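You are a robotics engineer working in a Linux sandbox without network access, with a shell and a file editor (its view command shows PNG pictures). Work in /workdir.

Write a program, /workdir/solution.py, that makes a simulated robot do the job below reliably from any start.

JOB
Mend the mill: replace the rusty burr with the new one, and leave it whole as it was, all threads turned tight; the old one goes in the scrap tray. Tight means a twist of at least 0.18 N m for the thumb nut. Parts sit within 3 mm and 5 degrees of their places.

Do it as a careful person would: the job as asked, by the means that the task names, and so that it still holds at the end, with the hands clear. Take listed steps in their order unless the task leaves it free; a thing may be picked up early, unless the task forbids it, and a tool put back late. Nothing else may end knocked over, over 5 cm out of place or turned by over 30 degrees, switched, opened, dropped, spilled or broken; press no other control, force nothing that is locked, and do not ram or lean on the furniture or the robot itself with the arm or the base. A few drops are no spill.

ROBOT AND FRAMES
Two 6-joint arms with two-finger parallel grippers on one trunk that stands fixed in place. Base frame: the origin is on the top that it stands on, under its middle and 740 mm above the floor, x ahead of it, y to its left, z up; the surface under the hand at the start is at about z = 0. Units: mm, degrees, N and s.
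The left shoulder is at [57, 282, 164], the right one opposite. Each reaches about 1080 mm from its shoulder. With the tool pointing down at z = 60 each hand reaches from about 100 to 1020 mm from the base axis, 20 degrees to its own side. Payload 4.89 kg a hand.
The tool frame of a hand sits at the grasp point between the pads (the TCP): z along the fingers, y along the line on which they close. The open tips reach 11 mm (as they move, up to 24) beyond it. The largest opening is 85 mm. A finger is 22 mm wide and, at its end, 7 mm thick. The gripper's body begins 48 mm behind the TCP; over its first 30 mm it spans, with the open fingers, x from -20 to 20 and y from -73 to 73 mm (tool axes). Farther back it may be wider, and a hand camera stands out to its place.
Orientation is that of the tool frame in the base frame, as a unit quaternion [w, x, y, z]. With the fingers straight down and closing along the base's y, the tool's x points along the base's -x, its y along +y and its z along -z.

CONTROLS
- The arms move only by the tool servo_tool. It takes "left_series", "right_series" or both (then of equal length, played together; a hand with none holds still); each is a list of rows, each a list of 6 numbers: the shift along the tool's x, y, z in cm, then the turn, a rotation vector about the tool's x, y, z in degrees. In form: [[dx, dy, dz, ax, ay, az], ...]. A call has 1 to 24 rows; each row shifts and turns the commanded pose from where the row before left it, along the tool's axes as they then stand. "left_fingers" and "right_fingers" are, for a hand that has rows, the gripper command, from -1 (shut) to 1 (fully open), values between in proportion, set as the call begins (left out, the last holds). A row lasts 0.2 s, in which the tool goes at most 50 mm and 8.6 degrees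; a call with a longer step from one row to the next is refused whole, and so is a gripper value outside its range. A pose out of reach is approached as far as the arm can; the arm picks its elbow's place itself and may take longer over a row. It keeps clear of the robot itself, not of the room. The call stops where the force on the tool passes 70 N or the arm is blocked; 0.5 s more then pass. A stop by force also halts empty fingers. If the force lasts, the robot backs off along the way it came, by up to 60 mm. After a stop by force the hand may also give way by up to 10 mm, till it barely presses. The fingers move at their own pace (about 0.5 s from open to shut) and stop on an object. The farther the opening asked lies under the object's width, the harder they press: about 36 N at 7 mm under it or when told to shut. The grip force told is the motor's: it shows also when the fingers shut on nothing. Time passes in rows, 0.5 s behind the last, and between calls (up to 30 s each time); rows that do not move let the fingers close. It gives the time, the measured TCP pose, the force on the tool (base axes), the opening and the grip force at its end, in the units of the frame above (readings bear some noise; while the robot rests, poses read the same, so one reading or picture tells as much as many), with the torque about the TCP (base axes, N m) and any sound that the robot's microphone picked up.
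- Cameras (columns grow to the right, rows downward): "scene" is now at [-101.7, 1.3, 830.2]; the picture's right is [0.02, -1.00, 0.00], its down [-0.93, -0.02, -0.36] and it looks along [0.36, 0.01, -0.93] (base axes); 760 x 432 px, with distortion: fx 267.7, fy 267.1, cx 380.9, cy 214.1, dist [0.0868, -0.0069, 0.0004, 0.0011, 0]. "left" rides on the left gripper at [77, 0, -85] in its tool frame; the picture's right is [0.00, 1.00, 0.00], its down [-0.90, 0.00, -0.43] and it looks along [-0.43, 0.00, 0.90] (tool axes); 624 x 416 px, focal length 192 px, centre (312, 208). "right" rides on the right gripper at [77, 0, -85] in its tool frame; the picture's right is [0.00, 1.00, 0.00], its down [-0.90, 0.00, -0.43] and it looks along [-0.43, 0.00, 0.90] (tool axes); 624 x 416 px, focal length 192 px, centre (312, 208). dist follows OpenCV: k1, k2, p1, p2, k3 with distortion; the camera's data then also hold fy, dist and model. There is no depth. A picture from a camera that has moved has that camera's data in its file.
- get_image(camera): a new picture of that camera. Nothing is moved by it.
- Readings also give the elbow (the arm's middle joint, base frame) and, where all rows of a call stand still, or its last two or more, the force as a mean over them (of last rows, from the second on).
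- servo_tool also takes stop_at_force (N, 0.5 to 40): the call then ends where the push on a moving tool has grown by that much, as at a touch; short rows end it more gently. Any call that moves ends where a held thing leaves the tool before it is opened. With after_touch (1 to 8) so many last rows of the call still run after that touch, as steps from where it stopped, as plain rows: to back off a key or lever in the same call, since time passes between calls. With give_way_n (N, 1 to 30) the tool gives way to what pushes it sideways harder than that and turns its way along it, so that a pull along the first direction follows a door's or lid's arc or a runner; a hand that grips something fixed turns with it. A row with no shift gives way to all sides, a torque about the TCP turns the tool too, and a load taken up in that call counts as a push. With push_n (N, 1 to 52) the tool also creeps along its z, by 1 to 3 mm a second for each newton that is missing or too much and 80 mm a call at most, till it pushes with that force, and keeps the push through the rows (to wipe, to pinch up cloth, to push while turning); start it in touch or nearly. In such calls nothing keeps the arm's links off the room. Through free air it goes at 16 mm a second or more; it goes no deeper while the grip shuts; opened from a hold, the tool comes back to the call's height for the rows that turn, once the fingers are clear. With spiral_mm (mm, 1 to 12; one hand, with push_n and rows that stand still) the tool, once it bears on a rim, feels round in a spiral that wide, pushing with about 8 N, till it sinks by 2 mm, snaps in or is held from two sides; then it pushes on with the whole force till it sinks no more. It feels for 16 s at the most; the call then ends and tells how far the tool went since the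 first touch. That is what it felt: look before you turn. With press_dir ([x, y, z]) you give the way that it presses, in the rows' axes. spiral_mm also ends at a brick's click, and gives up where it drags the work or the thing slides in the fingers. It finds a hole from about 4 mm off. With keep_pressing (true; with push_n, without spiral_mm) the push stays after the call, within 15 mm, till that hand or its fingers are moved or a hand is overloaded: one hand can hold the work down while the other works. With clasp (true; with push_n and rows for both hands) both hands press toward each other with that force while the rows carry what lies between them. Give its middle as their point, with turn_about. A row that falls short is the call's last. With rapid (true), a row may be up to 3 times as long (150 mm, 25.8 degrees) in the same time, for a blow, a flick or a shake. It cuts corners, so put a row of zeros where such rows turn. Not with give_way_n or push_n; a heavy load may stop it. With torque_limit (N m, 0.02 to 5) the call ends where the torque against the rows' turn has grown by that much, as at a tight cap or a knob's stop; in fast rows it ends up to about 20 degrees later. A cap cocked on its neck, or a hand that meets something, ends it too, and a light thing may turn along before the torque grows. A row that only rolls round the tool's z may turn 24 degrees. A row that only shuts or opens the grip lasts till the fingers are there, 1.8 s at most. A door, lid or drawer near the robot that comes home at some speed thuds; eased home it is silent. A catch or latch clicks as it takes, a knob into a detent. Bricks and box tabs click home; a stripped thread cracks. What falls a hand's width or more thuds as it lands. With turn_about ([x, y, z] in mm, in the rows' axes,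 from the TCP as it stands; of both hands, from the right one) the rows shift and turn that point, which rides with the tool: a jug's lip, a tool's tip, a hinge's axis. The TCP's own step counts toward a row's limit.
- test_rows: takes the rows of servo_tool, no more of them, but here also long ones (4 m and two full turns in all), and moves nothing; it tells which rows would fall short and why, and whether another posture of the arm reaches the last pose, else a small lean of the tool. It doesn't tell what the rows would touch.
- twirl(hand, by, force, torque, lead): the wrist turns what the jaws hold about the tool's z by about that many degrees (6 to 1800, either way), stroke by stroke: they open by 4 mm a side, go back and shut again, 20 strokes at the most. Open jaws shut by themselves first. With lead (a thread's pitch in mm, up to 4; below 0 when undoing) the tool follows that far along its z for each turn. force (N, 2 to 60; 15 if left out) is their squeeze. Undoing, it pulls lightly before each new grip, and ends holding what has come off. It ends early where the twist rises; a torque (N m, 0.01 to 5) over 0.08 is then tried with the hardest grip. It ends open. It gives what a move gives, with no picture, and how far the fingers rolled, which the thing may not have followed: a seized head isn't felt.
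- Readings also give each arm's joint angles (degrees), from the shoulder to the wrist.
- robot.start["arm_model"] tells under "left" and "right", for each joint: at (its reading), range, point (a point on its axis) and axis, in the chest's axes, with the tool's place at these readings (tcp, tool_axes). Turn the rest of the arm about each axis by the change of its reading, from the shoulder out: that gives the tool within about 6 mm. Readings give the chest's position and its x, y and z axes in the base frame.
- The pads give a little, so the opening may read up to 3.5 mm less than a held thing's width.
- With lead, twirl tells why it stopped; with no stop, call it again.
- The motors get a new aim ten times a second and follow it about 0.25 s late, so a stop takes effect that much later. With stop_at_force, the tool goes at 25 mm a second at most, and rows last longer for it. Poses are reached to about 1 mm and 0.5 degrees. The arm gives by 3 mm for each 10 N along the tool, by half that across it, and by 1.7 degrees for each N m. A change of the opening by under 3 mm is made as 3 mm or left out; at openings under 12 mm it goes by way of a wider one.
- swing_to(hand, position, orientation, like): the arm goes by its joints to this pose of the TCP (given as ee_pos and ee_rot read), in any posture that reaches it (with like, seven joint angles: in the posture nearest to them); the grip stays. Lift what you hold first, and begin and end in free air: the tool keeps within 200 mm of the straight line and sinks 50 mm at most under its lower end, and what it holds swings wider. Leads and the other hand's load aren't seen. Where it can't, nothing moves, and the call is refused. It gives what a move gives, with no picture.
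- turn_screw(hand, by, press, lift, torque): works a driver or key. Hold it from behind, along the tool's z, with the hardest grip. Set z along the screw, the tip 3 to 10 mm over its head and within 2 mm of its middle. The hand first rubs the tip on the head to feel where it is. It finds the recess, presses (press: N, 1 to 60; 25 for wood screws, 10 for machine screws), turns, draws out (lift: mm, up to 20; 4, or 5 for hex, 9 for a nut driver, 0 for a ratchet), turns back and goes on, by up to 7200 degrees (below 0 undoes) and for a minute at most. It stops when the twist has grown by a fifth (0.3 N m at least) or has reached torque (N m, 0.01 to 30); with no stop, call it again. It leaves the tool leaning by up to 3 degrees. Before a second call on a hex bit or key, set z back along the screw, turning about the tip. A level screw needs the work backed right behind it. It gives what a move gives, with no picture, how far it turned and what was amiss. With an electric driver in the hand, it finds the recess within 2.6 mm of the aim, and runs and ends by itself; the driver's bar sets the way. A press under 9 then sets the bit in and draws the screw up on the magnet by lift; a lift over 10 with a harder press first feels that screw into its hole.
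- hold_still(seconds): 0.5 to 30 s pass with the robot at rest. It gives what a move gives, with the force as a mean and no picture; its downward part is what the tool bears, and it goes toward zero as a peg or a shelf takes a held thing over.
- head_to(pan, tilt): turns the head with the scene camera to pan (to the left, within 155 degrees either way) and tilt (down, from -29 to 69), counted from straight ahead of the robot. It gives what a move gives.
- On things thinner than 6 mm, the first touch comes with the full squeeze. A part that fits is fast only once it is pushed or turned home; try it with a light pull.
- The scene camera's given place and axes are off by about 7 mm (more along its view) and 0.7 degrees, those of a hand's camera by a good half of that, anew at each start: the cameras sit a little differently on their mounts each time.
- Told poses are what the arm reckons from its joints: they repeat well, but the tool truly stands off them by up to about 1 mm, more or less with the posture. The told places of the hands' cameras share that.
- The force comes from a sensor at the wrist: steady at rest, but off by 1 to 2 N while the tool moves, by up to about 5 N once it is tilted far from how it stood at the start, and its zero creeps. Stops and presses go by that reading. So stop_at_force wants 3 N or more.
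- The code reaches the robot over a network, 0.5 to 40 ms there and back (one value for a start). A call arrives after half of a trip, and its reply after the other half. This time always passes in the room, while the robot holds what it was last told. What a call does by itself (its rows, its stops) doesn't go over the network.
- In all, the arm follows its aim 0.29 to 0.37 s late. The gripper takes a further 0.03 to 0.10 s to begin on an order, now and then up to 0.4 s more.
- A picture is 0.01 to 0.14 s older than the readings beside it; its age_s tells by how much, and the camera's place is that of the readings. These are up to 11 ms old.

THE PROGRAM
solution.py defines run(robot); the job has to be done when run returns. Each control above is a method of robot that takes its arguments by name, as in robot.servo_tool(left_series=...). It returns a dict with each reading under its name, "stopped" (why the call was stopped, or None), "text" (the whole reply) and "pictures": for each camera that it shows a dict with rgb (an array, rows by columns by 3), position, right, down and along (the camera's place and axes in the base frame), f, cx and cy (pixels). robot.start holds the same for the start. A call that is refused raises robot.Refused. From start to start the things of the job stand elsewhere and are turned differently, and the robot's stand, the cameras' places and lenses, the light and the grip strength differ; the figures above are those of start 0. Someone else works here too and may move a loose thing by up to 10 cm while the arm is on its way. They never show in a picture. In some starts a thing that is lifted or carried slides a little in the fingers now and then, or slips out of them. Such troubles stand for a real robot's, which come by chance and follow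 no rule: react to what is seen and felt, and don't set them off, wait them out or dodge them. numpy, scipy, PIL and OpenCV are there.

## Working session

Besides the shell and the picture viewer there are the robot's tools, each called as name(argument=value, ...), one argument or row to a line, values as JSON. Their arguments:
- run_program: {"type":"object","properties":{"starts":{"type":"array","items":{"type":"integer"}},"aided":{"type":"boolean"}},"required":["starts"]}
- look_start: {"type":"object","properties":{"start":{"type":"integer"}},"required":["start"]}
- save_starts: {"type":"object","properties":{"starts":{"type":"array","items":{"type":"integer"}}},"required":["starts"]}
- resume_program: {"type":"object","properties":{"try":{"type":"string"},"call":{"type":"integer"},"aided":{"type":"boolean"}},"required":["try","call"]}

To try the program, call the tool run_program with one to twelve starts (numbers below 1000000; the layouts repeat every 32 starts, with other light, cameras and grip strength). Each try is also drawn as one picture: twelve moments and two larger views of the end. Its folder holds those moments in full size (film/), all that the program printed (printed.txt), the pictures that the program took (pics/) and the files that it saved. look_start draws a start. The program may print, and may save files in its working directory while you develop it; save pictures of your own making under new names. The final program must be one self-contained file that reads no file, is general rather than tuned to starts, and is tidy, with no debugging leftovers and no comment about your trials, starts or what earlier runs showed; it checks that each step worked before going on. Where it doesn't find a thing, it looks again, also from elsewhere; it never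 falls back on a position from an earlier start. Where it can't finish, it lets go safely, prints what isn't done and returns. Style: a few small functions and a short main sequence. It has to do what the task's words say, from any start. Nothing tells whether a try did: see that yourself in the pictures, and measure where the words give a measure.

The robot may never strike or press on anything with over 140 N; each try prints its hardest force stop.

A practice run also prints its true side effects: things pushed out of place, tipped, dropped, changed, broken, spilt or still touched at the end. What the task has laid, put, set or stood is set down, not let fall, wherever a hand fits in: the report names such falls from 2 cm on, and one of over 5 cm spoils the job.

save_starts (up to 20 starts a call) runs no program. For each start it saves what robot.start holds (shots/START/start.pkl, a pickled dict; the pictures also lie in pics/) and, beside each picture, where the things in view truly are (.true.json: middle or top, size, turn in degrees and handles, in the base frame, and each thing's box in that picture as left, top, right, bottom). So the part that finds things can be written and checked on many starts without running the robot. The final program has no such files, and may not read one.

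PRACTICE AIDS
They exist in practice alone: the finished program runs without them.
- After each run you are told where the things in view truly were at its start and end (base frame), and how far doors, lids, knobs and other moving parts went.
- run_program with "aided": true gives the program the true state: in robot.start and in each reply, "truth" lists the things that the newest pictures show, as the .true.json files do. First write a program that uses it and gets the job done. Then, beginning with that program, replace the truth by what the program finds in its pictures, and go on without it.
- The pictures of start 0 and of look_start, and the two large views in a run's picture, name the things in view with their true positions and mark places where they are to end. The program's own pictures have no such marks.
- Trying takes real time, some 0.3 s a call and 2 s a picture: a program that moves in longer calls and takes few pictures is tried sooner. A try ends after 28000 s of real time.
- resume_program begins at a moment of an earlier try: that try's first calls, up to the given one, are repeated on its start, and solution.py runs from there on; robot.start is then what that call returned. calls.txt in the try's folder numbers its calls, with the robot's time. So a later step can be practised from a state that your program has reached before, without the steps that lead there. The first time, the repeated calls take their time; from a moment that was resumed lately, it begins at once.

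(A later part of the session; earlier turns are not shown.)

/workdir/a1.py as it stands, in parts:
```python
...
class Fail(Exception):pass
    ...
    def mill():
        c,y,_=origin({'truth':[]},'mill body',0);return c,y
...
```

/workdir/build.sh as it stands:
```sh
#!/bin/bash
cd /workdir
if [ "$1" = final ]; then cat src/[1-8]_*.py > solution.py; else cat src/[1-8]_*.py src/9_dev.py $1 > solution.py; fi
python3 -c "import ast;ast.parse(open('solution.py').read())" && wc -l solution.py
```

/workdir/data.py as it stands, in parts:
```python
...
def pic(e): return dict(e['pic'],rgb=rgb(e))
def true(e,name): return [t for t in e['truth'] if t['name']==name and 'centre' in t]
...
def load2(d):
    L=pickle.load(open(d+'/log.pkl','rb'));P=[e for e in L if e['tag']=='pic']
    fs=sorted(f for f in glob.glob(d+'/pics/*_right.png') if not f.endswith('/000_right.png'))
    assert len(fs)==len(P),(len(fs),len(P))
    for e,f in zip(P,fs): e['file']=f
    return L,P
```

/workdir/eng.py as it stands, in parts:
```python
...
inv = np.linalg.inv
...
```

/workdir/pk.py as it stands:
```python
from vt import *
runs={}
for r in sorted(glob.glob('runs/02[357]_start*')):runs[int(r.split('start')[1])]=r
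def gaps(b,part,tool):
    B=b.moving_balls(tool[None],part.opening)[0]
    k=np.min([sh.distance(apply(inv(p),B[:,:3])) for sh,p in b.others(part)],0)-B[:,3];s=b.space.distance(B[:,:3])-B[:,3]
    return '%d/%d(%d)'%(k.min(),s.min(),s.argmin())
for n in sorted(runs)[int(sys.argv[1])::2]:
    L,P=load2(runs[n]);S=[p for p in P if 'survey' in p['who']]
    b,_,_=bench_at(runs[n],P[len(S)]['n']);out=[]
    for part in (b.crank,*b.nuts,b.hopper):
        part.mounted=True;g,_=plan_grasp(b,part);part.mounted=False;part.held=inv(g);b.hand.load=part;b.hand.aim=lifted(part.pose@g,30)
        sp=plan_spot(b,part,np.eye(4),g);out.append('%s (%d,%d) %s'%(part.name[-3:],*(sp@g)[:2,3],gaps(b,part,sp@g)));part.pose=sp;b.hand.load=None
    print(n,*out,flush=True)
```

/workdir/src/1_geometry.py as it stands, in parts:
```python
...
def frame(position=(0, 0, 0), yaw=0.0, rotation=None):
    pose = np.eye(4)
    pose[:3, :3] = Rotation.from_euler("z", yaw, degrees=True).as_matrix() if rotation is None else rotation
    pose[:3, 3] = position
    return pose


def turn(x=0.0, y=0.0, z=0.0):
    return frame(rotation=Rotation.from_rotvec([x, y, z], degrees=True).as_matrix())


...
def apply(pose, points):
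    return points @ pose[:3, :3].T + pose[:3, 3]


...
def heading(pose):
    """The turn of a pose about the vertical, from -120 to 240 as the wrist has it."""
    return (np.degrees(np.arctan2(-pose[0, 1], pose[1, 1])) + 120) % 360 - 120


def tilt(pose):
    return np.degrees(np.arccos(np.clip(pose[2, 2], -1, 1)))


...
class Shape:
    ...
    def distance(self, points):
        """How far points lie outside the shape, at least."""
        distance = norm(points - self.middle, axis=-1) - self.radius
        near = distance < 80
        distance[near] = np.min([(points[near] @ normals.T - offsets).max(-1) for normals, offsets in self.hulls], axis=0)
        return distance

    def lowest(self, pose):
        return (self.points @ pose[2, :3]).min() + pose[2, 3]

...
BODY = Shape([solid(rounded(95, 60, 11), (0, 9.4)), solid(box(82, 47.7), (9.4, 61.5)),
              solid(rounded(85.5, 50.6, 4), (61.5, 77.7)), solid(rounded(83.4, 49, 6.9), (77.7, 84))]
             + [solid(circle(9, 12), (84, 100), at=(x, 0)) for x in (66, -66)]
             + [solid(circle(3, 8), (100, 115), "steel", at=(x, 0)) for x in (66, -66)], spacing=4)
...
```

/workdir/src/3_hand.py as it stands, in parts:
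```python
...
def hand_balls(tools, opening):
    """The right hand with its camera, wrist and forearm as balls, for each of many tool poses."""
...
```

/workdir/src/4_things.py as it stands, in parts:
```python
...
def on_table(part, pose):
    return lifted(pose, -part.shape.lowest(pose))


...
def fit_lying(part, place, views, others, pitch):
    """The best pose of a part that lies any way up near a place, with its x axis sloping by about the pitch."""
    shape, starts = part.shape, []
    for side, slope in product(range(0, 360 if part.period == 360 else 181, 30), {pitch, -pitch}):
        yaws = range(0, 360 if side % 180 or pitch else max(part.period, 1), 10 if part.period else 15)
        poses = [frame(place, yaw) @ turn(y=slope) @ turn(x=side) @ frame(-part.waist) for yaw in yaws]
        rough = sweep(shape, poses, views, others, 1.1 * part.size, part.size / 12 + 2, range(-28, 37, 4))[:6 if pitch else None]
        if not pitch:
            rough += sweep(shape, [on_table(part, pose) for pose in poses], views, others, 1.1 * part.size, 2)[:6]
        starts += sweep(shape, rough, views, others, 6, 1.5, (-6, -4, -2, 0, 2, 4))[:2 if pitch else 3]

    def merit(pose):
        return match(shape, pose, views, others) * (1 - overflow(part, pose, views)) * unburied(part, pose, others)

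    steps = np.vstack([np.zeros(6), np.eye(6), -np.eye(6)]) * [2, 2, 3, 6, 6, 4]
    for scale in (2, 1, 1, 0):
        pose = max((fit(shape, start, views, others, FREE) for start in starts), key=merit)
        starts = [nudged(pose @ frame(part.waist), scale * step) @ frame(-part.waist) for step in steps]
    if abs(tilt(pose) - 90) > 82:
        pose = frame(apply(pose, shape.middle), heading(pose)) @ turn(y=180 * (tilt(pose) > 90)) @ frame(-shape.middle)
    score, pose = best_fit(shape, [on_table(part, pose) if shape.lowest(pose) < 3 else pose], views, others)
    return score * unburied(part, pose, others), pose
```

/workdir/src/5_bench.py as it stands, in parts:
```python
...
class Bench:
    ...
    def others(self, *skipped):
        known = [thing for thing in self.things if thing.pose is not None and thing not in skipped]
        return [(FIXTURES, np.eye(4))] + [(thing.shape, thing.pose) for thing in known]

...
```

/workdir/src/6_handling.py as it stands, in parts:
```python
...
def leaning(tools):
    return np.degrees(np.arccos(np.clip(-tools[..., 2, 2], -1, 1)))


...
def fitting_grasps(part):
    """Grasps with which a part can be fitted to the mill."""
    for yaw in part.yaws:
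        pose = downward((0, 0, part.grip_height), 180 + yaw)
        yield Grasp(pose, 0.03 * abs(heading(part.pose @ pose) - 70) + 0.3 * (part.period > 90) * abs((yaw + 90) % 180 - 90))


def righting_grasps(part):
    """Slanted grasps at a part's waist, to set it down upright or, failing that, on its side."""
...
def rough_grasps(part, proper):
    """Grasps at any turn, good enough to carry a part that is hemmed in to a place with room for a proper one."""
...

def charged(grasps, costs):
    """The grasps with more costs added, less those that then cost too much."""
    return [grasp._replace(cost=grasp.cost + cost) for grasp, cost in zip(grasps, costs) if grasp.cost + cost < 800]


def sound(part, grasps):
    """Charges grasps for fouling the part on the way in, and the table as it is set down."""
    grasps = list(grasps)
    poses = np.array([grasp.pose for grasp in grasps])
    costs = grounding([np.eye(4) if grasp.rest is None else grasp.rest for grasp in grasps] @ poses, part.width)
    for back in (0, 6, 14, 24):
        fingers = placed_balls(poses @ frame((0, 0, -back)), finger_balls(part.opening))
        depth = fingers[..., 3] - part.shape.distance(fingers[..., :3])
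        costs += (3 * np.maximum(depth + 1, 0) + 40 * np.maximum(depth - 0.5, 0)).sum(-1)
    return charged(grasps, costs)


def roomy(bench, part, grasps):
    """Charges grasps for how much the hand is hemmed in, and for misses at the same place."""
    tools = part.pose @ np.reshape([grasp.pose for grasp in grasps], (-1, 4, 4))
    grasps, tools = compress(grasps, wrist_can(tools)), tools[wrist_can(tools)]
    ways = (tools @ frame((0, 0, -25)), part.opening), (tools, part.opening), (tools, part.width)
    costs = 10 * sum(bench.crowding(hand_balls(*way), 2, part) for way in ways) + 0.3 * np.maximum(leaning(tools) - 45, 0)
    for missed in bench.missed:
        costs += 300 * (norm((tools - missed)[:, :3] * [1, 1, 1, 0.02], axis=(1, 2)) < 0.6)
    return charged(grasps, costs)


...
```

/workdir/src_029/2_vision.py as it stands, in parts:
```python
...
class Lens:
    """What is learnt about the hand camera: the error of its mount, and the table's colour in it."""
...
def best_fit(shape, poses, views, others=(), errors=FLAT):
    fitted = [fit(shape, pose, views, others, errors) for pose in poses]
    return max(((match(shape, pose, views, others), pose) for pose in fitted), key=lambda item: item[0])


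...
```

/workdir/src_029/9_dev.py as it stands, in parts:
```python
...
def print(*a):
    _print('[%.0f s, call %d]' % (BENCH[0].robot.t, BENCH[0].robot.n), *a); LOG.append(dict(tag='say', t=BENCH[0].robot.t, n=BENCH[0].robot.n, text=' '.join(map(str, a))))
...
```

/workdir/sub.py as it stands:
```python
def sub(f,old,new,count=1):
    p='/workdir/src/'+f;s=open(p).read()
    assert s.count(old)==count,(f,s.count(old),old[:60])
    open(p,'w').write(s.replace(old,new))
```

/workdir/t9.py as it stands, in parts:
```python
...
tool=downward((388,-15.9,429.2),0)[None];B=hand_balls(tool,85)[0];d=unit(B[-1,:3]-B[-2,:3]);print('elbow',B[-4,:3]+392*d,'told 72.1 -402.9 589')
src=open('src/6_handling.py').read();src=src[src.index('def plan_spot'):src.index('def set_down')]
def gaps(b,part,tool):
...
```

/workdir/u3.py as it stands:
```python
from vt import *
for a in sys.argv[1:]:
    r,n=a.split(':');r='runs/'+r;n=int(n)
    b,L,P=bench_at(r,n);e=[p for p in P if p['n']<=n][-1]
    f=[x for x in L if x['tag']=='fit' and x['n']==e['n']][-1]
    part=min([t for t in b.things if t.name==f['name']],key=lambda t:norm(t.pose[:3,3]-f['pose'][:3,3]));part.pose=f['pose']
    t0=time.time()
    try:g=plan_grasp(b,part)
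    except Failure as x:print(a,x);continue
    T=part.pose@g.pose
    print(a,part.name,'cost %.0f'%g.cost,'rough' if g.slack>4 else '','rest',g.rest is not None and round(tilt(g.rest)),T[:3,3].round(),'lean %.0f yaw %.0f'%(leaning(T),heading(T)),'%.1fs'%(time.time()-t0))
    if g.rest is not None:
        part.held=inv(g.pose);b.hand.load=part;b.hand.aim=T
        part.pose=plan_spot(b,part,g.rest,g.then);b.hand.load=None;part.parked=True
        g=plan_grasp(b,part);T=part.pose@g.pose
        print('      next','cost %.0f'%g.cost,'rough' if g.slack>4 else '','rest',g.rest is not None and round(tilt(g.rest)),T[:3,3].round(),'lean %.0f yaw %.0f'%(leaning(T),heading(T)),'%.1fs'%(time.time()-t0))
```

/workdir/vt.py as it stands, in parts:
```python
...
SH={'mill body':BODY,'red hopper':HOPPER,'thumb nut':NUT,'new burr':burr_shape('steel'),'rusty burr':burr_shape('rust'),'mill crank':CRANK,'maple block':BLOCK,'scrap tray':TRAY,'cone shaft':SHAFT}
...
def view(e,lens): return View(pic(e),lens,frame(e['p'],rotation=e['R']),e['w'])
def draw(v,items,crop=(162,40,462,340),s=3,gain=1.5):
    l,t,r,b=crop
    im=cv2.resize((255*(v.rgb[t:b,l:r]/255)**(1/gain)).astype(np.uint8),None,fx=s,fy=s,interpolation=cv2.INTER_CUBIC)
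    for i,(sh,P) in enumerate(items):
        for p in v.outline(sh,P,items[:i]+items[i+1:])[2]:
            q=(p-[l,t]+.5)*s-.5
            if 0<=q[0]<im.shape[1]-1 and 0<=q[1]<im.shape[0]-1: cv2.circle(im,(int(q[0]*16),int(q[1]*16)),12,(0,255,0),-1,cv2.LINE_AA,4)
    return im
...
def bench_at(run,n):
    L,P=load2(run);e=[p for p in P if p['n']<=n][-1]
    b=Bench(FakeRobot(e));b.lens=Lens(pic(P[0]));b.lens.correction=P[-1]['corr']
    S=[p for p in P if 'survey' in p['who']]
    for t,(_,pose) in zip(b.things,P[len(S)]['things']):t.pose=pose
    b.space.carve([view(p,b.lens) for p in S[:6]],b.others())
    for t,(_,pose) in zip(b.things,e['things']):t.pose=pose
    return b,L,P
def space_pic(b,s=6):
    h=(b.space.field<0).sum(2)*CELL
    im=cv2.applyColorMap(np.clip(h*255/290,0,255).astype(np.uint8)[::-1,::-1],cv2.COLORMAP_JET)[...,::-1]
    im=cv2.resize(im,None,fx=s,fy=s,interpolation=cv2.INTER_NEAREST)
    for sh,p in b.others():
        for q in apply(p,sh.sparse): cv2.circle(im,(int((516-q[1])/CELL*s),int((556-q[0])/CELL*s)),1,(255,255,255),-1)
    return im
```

View /workdir/pics/n1.png

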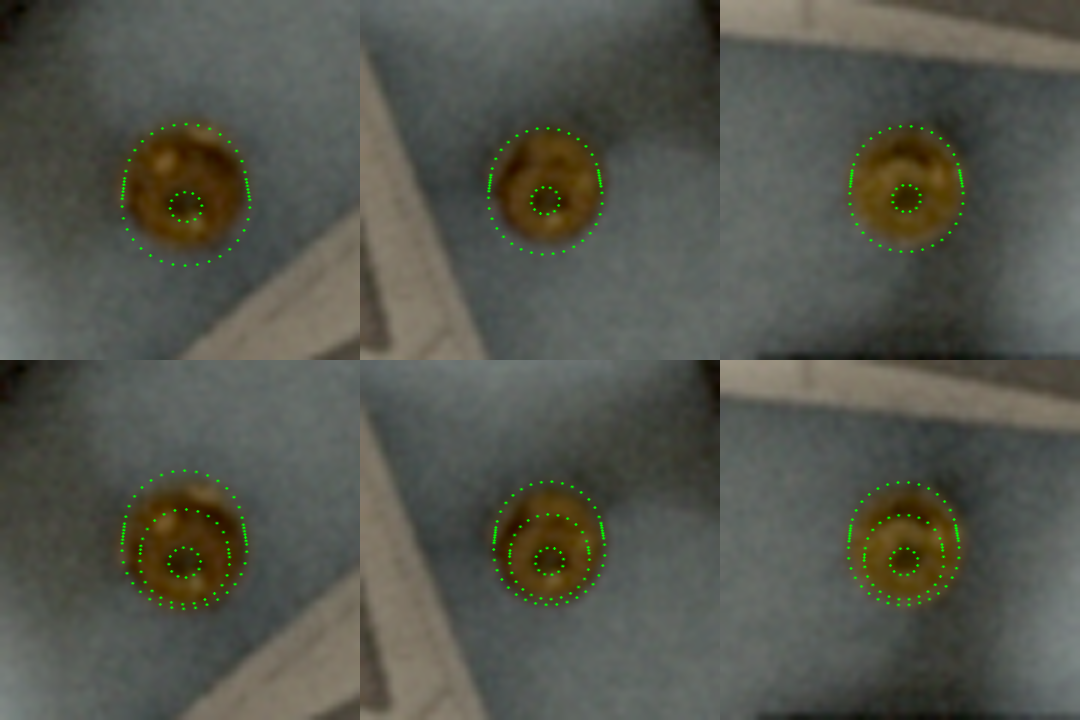

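```bash
cd /workdir && python3 - <<'E'
from sub import sub
sub('4_things.py','''    if abs(tilt(pose) - 90) > 82:
        pose = frame(apply(pose, shape.middle), heading(pose)) @ turn(y=180 * (tilt(pose) > 90)) @ frame(-shape.middle)
    score, pose = best_fit(shape, [on_table(part, pose) if shape.lowest(pose) < 3 else pose], views, others)
''','''    level = [frame(apply(pose, shape.middle), heading(pose)) @ turn(y=flip) @ frame(-shape.middle) for flip in (0, 180)]
    starts = level if abs(tilt(pose) - 90) > 82 else [pose]
    score, pose = best_fit(shape, [on_table(part, start) if shape.lowest(start) < 3 else start for start in starts], views, others)
''')
E
cat > nf2.py <<'E'
from vt import *
for r in sorted(glob.glob('runs/02[789]_start*')):
    L,P=load2(r);lens=None;out=[]
    for e in L:
        if e['tag']=='fit' and e['who'].startswith('fit_lying') and e['name'] in('thumb nut','new burr','rusty burr') and abs(tilt(e['pose'])-90)>82 and e['score']>0.3:
            ps=[p for p in P if p['n']<=e['n']][-3:]
            if lens is None:lens=Lens(pic(P[0]));lens.correction=P[-1]['corr']
            T=[t for p in ps if p['truth'] for t in true(p,e['name'])]
            sh=SH[e['name']];c=apply(e['pose'],sh.middle)
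            if not T:continue
            t=min(T,key=lambda t:norm(t['centre']-c))
            if norm(t['centre']-c)>5:continue
            V=[view(p,lens) for p in ps]
            S=[best_fit(sh,[frame(c,heading(e['pose']))@turn(y=f)@frame(-sh.middle)],V)[0] for f in (0,180)]
            out.append('%s%d:%.2f/%.2f'%(e['name'][0],t['tilt'],*S))
    if out:print(r[5:],*out,flush=True)
E
timeout 550 python3 nf2.py; cat fl_a.txt
```

```text
027_start10 t0:0.66/0.32
027_start21 r0:0.55/0.40
027_start22 t0:0.59/0.29
027_start26 t0:0.44/0.27 t0:0.44/0.29
027_start30 r0:0.73/0.55 n0:0.64/0.45
028_start0 t180:0.58/0.69 t0:0.69/0.36
028_start10 r0:0.47/0.42 r0:0.40/0.36 r0:0.45/0.40 r0:0.73/0.56 r0:0.42/0.37 r0:0.41/0.37 r0:0.71/0.54 r0:0.45/0.39
028_start24 t0:0.63/0.28 t180:0.44/0.61
028_start28 r0:0.67/0.51
028_start3 t0:0.51/0.25 t0:0.49/0.26 t0:0.51/0.24 t0:0.46/0.22 t0:0.51/0.25 t0:0.47/0.25
028_start6 t180:0.31/0.44 n0:0.52/0.39
028_start8 t0:0.56/0.27 t0:0.51/0.25 n0:0.53/0.39
029_start0 t180:0.05/0.05 r0:0.10/0.09 t180:0.04/0.04
029_start10 t0:0.70/0.34
029_start13 t180:0.31/0.48 t0:0.44/0.27
029_start21 t0:0.49/0.23
029_start24 t180:0.48/0.60
029_start28 t180:0.40/0.50 r0:0.69/0.52
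029_start6 t90:0.04/0.04 t0:0.03/0.04
029_start8 t180:0.40/0.42 t0:0.57/0.28 t0:0.56/0.27 t180:0.50/0.51 t180:0.37/0.46 t180:0.46/0.52 r0:0.56/0.42 n0:0.58/0.44
     moved shaft [141.  87.  -0.] [0. 0. 6.]
029_start21 37 crank 6 [] [  22. -145.   14.] t76 true ([23.0, -145.0, 14.0], 75) 65s
```

```bash
cd /workdir && python3 sy.py 029_start3:0:5000 | tail -12; python3 sy.py 029_start13:0:5000 | tail -5;python3 sy.py 029_start17:0:5000 | tail -5
```

```text
52 track<approach crank 0.68 [258.  18.  13.] t93 true (array([266, -22,  12], dtype=int32), 90)
65 track<set_down crank 0.79 [349.   7.   0.] t0 true (array([348, -30,  18], dtype=int32), 0)
70 track<approach crank 0.77 [347.   7.   0.] t0 true (array([348, -30,  18], dtype=int32), 0)
83 track<set_down crank 0.76 [345.   8.   0.] t0 true (array([345, -29,  18], dtype=int32), 0)
86 track<approach mill 0.60 [210.  69.   0.] t0 true (array([210,  70,  58], dtype=int32), 0)
86 track<approach thumb nut 0.67 [160.  26. 104.] t0 true (array([160,  27, 114], dtype=int32), 0)
88 track<approach mill 0.66 [210.  69.   0.] t0 true (array([210,  70,  58], dtype=int32), 0)
88 track<approach thumb nut 0.64 [160.  26. 104.] t0 true (array([160,  27, 114], dtype=int32), 0)
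130 DROP thumb nut [130. -61. 158.]
131 Trying again: the thumb nut slipped out of the fingers.
150 fit_lying<sigh thumb nut 0.63 [95. 80.  8.] t62 true (array([96, 73, 12], dtype=int32), 61)
150 Stopped: the thumb nut lies where the hand cannot grip it. Not done: taking off 
171 fit_lying<sigh thumb nut 0.48 [149. 101. 105.] t0 true (array([151, 102, 114], dtype=int32), 0)
179 fit_lying<sigh thumb nut 0.43 [174.  31. 124.] t30 true (array([151, 102, 114], dtype=int32), 0)
197 fit_lying<sigh thumb nut 0.19 [ 91. 476.   4.] t30 true (array([151, 102, 114], dtype=int32), 0)
     152 refused
349 Stopped: the thumb nut lies where the hand cannot grip it. Not done: taking off 
30 Trying again: the crank slipped out of the fingers.
46 fit_lying<sigh crank 0.60 [ 115. -219.   12.] t76 true (array([ 110, -178,   14], dtype=int32), 75)
50 track<approach crank 0.63 [ 115. -219.   12.] t76 true (array([ 110, -178,   14], dtype=int32), 75)
     40 refused
100 Stopped: there is no room for the crank. Not done: taking off the crank, taking 
```

```bash
cd /workdir && timeout 500 python3 u3.py 029_start3:150 029_start17:46 029_start24:46 029_start8:196; cat fl_a.txt
```

```text
     moved shaft [141.  87.  -0.] [0. 0. 6.]
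029_start21 37 crank 6 [] [  22. -145.   14.] t76 true ([23.0, -145.0, 14.0], 75) 65sTraceback (most recent call last):
  File "/workdir/u3.py", line 6, in <module>
    part=min([t for t in b.things if t.name==f['name']],key=lambda t:norm(t.pose[:3,3]-f['pose'][:3,3]));part.pose=f['pose']
  File "/workdir/u3.py", line 6, in <lambda>
    part=min([t for t in b.things if t.name==f['name']],key=lambda t:norm(t.pose[:3,3]-f['pose'][:3,3]));part.pose=f['pose']
                                                                          ~~~~~~^^^^^^
TypeError: 'NoneType' object is not subscriptable
```

```bash
cd /workdir && sed -i 's/key=lambda t:norm(t.pose\[:3,3\]-f\[.pose.\]\[:3,3\]))/key=lambda t:-1 if t.pose is None else norm(t.pose[:3,3]-f["pose"][:3,3]))/; s/f=\[x for x in L if x\[.tag.\]==.fit. and x\[.n.\]==e\[.n.\]\]\[-1\]/f=[x for x in L if x["tag"]=="fit" and x["n"]==e["n"]][-1];b.hand.load=None/' u3.py && timeout 500 python3 u3.py 029_start3:150 029_start17:46  029_start8:196; cat fl_a.txt; top -bn1 | head -12
```

```text
029_start3:150 the thumb nut lies where the hand cannot grip it
029_start17:46 crank cost -13  rest 0 [ 108. -137.   23.] lean 56 yaw 163 0.7s
      next cost 5  rest False [ 105. -188.   26.] lean 0 yaw -90 5.0s
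029_start8:196 thumb nut cost 53  rest 0 [374. 207.  35.] lean 20 yaw 170 3.7s
      next cost 0  rest False [315. -45.  29.] lean 0 yaw 71 9.2s
     moved shaft [141.  87.  -0.] [0. 0. 6.]
029_start21 37 crank 6 [] [  22. -145.   14.] t76 true ([23.0, -145.0, 14.0], 75) 65s
029_start21 115 crank 6 [] [ 106. -135.   18.] t0 true ([105.0, -134.0, 18.0], 0) 65s
top - 17:55:08 up 12:56,  0 users,  load average: 2.30, 1.84, 1.25
Tasks: 82 total, 2 running, 80 sleep, 0 d-sleep, 0 stopped, 0 zombie
%Cpu(s): 50.0 us,  0.0 sy,  0.0 ni, 47.6 id,  2.4 wa,  0.0 hi,  0.0 si,  0.0 st 
MiB Mem :   3984.7 total,   3197.4 free,    585.1 used,    434.8 buff/cache     
MiB Swap:      0.0 total,      0.0 free,      0.0 used.   3399.6 avail Mem 

  PID USER      PR  NI    VIRT    RES    SHR S  %CPU  %MEM     TIME+ COMMAND
 8351 agent     20   0  682912 309996  49948 R  98.8   7.6   3:12.72 python3.13
    1 root      10 -10   63332  12104   9308 S   0.0   0.3   1:58.91 process_a+
    2 root      20   0       0      0      0 S   0.0   0.0   0:00.02 kthreadd
    3 root      20   0       0      0      0 S   0.0   0.0   0:00.00 pool_work+
    4 root       0 -20       0      0      0 I   0.0   0.0   0:00.00 kworker/R+
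```

```bash
cd /workdir && cat > u4.py <<'E'
from vt import *
from PIL import Image
r,n=sys.argv[1].split(':');r='runs/'+r;n=int(n)
b,L,P=bench_at(r,n);e=[p for p in P if p['n']<=n][-1]
f=[x for x in L if x['tag']=='fit' and x['n']==e['n']][-1]
part=[t for t in b.things if t.pose is None][0];part.pose=f['pose']
print(part.pose.round(2),apply(inv(b.mill.pose),apply(part.pose,part.waist)),heading(b.mill.pose))
def charged(grasps,costs):return [g._replace(cost=g.cost+c) for g,c in zip(grasps,costs) if g.cost+c<8000]
proper=sound(part,chain(fitting_grasps(part),righting_grasps(part)))
G=sorted(roomy(b,part,proper+sound(part,rough_grasps(part,proper))),key=lambda g:g.cost)
for g in G[:6]:
    T=part.pose@g.pose;B=hand_balls(T[None],part.opening)[0]
    k=np.min([sh.distance(apply(inv(p),B[:,:3])) for sh,p in b.others(part)],0)-B[:,3];s=b.space.distance(B[:,:3])-B[:,3]
    print('%.0f'%g.cost,g.slack,T[:3,3].round(),leaning(T).round(),heading(T).round(),k.min().round(1),k.argmin(),s.min().round(),s.argmin())
ps=[p for p in P if p['n']<=n][-3:]
Image.fromarray(np.hstack([draw(view(p,b.lens),[(part.shape,part.pose),(BODY,b.mill.pose)],(192,60,432,300),2) for p in ps])).save('pics/n1.png')
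E
python3 u4.py 029_start3:150
```

```text
[[ 0.99 -0.08  0.13 94.6 ]
 [ 0.15  0.47 -0.87 80.05]
 [ 0.01  0.88  0.47  7.58]
 [ 0.    0.    0.    1.  ]] [ 86.87099643 -73.50309288  13.73350908] 220.71732019756274
```

View /workdir/pics/n1.png

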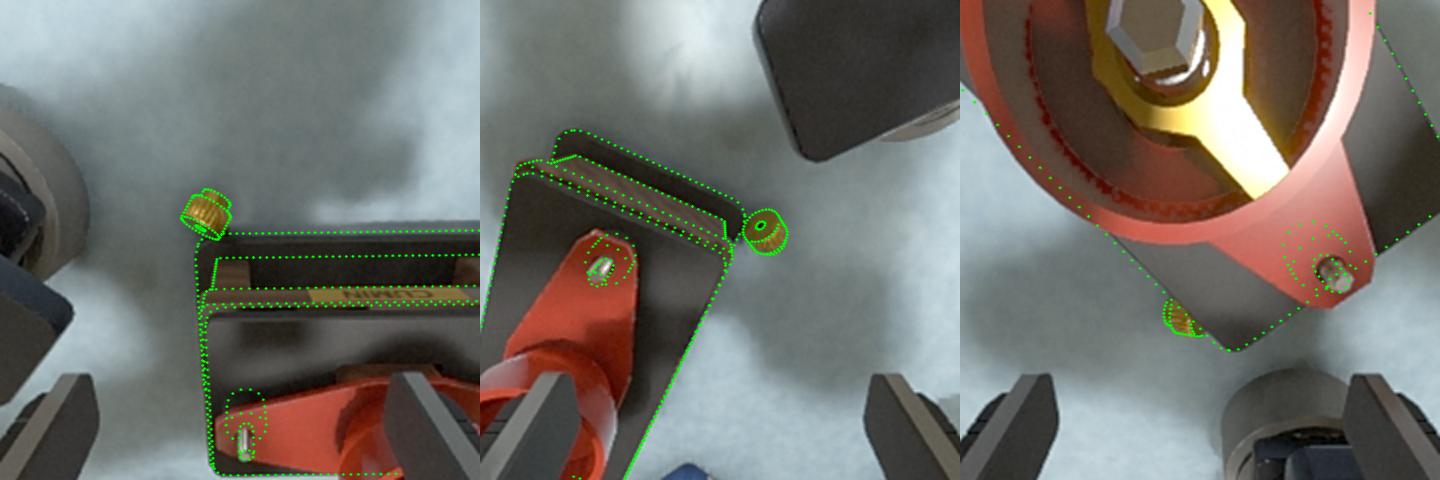

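```bash
cd /workdir && sed -i 's/g.cost+c<8000/g.cost+c<80000/' u4.py && cat >> u4.py <<'E'
Image.fromarray(space_pic(b)).save('pics/n2.png')
print([(t.name,None if t.pose is None else t.pose[:3,3].round()) for t in b.things])
E
python3 u4.py 029_start3:150
```

```text
[[ 0.99 -0.08  0.13 94.6 ]
 [ 0.15  0.47 -0.87 80.05]
 [ 0.01  0.88  0.47  7.58]
 [ 0.    0.    0.    1.  ]] [ 86.87099643 -73.50309288  13.73350908] 220.71732019756274
[('mill', array([210.,  70.,   0.])), ('shaft', array([210.,  70.,   0.])), ('scrap tray', array([265., 307.,   0.])), ('block', array([ 254., -171.,    0.])), ('crank', array([345.,   8.,   0.])), ('hopper', array([210.,  70., 100.])), ('thumb nut', array([95., 80.,  8.])), ('thumb nut', array([260., 113., 104.])), ('rusty burr', array([210.,  70.,  78.])), ('new burr', array([ 255., -171.,   20.]))]
```

```bash
cd /workdir && sed -i 's/^proper=sound/import vt;vt.charged=charged\nproper=sound/' u4.py && python3 u4.py 029_start3:150; cat fl_a.txt
```

```text
[[ 0.99 -0.08  0.13 94.6 ]
 [ 0.15  0.47 -0.87 80.05]
 [ 0.01  0.88  0.47  7.58]
 [ 0.    0.    0.    1.  ]] [ 86.87099643 -73.50309288  13.73350908] 220.71732019756274
1564 3.5 [100.  83.  30.] 32.0 91.0 -3.0 31 167.0 47
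1912 15.36 [96. 80. 31.] 20.0 90.0 -3.5 30 167.0 47
2608 3.5 [105.  82.  29.] 56.0 83.0 -5.6 19 135.0 42
2917 3.5 [99. 82. 28.] 32.0 91.0 -3.6 31 167.0 47
3067 15.36 [93. 80. 31.] 20.0 -75.0 -10.9 40 122.0 38
3067 15.36 [93. 80. 31.] 20.0 105.0 -10.9 40 167.0 47
[('mill', array([210.,  70.,   0.])), ('shaft', array([210.,  70.,   0.])), ('scrap tray', array([265., 307.,   0.])), ('block', array([ 254., -171.,    0.])), ('crank', array([345.,   8.,   0.])), ('hopper', array([210.,  70., 100.])), ('thumb nut', array([95., 80.,  8.])), ('thumb nut', array([260., 113., 104.])), ('rusty burr', array([210.,  70.,  78.])), ('new burr', array([ 255., -171.,   20.]))]
     moved shaft [141.  87.  -0.] [0. 0. 6.]
029_start21 37 crank 6 [] [  22. -145.   14.] t76 true ([23.0, -145.0, 14.0], 75) 65s
029_start21 115 crank 6 [] [ 106. -135.   18.] t0 true ([105.0, -134.0, 18.0], 0) 65s
     moved crank [ 100. -134.    0.] [  8. -19. -23.]
029_start21 196 thumb nut 42 [] [125. 151. 115.] t0 true ([125.0, 152.0, 114.0], 0) 76s
```

```bash
cd /workdir && python3 - <<'E'
from sub import sub
sub('6_handling.py','''def charged(grasps, costs):
    """The grasps with more costs added, less those that then cost too much."""
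    return [grasp._replace(cost=grasp.cost + cost) for grasp, cost in zip(grasps, costs) if grasp.cost + cost < 800]
''','''def charged(grasps, costs, most):
    """The grasps with more costs added, less those that then cost too much."""
    return [grasp._replace(cost=grasp.cost + cost) for grasp, cost in zip(grasps, costs) if grasp.cost + cost < most]
''')
sub('6_handling.py','''np.maximum(depth - 0.5, 0)).sum(-1)
    return charged(grasps, costs)''','''np.maximum(depth - 0.5, 0)).sum(-1)
    return charged(grasps, costs, 800)''')
sub('6_handling.py','''axis=(1, 2)) < 0.6)
    return charged(grasps, costs)''','''axis=(1, 2)) < 0.6)
    return charged(grasps, costs, 2500)''')
E
sed -i 's/g,_=plan_grasp(b,part);/g=plan_grasp(b,part).pose;/' pk.py; timeout 570 python3 pk.py 0; cat fl_a.txt
```

```text
0 ank (104,-112) 27/33(43) nut (165,-165) 25/12(43) nut (255,195) 28/29(31) per (390,-165) 28/27(49)
2 ank (138,-57) 29/56(44) nut (165,-120) 25/38(43) nut (315,240) 23/6(42) per (375,-120) 30/30(31)
4 ank (330,-82) 30/27(28) nut (120,-90) 28/46(44) nut (210,345) 28/78(30) per (390,-210) 26/65(218)
6 ank (318,-42) 33/34(16) nut (105,-75) 30/46(44) nut (375,-90) 37/32(31) per (345,-180) 35/32(43)
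8 ank (157,135) 21/141(38) nut (270,0) 30/52(31) nut (165,30) 29/125(45) per (330,-135) 28/24(60)
10 ank (104,-82) 34/45(44) nut (255,-240) 32/28(28) nut (240,405) 31/29(6) per (345,375) 24/13(42)
12 ank (152,-11) 27/91(45) nut (165,-90) 28/46(44) nut (180,195) 22/126(42) per (405,-135) 29/37(51)
14 ank (152,-41) 29/90(44) nut (315,-90) 24/25(31) nut (330,285) 28/18(42) per (330,-225) 27/38(61)
16 ank (282,93) 31/54(112) nut (150,-15) 30/93(45) nut (315,240) 30/30(15) per (285,0) 27/57(49)
18 ank (87,-86) 28/44(44) nut (330,-105) 25/29(31) nut (315,75) 28/14(38) per (405,-195) 27/48(31)
20 ank (104,-82) 23/49(44) nut (195,-60) 23/71(31) nut (270,195) 27/20(42) per (285,-240) 27/28(51)
22 ank (300,-67) 28/25(31) nut (105,-120) 26/16(43) nut (285,105) 27/5(38) per (300,-225) 27/34(50)
25 ank (165,-52) 31/75(44) nut (105,-75) 28/46(44) nut (300,255) 28/33(28) per (360,-180) 29/25(60)
27 ank (135,-112) 31/101(45) nut (270,-15) 32/7(38) nut (270,105) 25/26(38) per (225,375) 28/75(15)
30 ank (297,3) 32/27(38) nut (105,-90) 29/46(44) nut (300,-75) 26/64(31) per (360,-165) 27/24(50)
     moved shaft [141.  87.  -0.] [0. 0. 6.]
029_start21 37 crank 6 [] [  22. -145.   14.] t76 true ([23.0, -145.0, 14.0], 75) 65s
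029_start21 115 crank 6 [] [ 106. -135.   18.] t0 true ([105.0, -134.0, 18.0], 0) 65s
     moved crank [ 100. -134.    0.] [  8. -19. -23.]
029_start21 196 thumb nut 42 [] [125. 151. 115.] t0 true ([125.0, 152.0, 114.0], 0) 76s
     moved hopper [140.  91. 100.] [-2.  3. -1.]
029_start21 331 thumb nut 42 [] [103. -79.  12.] t91 true ([103.0, -78.0, 13.0], 90) 28s
     moved hopper [140.  91. 100.] [-2.  3. -1.]
029_start21 459 thumb nut 6 [] [106. -81.  12.] t64 true ([106.0, -81.0, 12.0], 61) 25s
     moved hopper [138.  84. 100.] [-0. -3. -0.]
     moved mill [136.  84.   0.] [-2. -4.  0.]
     moved shaft [137.  87.  -0.] [-2.  1.  4.]
     moved mill [139.  88.   0.] [3. 4. 0.]
     moved shaft [141.  88.  -0.] [  3.   0. -17.]
     moved hopper [140.  88. 100.] [ 3.  3. -1.]
     moved shaft [140.  87.  -0.] [-1. -0. 11.]
     moved hopper [137.  87. 100.] [-3. -0. -0.]
     moved mill [140.  87.   0.] [3. 0. 0.]
     moved hopper [140.  87. 100.] [ 3. -0.  0.]
029_start21 560 thumb nut 30 [] [257. 218.  12.] t90 true ([256.0, 219.0, 13.0], 90) 165s
```

```bash
cd /workdir && ./build.sh && cp -r src src_031 && python3 sy.py 029_start21:190:340 | cut -c1-130 | head -30
```

```text
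1445 solution.py
== 029_start21
190 DROP thumb nut [135. -24. 158.]
191 Trying again: the thumb nut slipped out of the fingers.
201 track<look_aro crank 0.61 [ 100. -134.    0.] t0 true (array([  99, -170,   18], dtype=int32), 0)
209 fit_lying<sigh thumb nut 0.37 [ 120. -144.   12.] t89 true (array([ 125, -135,   13], dtype=int32), 90)
216 fit_lying<sigh thumb nut 0.69 [152.  77. 124.] t70 true (array([125, 152, 114], dtype=int32), 0)
225 fit_lying<sigh thumb nut 0.55 [125. 151. 105.] t0 true (array([125, 152, 114], dtype=int32), 0)
242 fit_lying<sigh thumb nut 0.05 [158. -26.   9.] t71 true (array([ 125, -135,   13], dtype=int32), 90)
249 fit_lying<sigh thumb nut 0.56 [132.  73. 134.] t119 true (array([125, 152, 114], dtype=int32), 0)
266 fit_lying<sigh thumb nut 0.15 [103.  75.  12.] t91 true (array([125, 152, 114], dtype=int32), 0)
273 fit_lying<sigh thumb nut 0.23 [136.  74. 156.] t19 true (array([125, 152, 114], dtype=int32), 0)
288 fit_lying<sigh thumb nut 0.05 [ 165. -102.    9.] t68 true (array([ 125, -135,   13], dtype=int32), 90)
297 fit_lying<sigh thumb nut 0.35 [ 120. -144.   13.] t92 true (array([ 125, -135,   13], dtype=int32), 90)
306 fit_lying<sigh thumb nut 0.04 [163.  -0.   2.] t12 true (array([ 125, -135,   13], dtype=int32), 90)
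311 track<approach thumb nut 0.42 [ 121. -144.   12.] t89 true (array([ 125, -135,   13], dtype=int32), 90)
324 track<set_down thumb nut 0.23 [113. -74.  12.] t90 true (array([103, -78,  13], dtype=int32), 90)
324 Trying again: the thumb nut did not stay where it was put.
```

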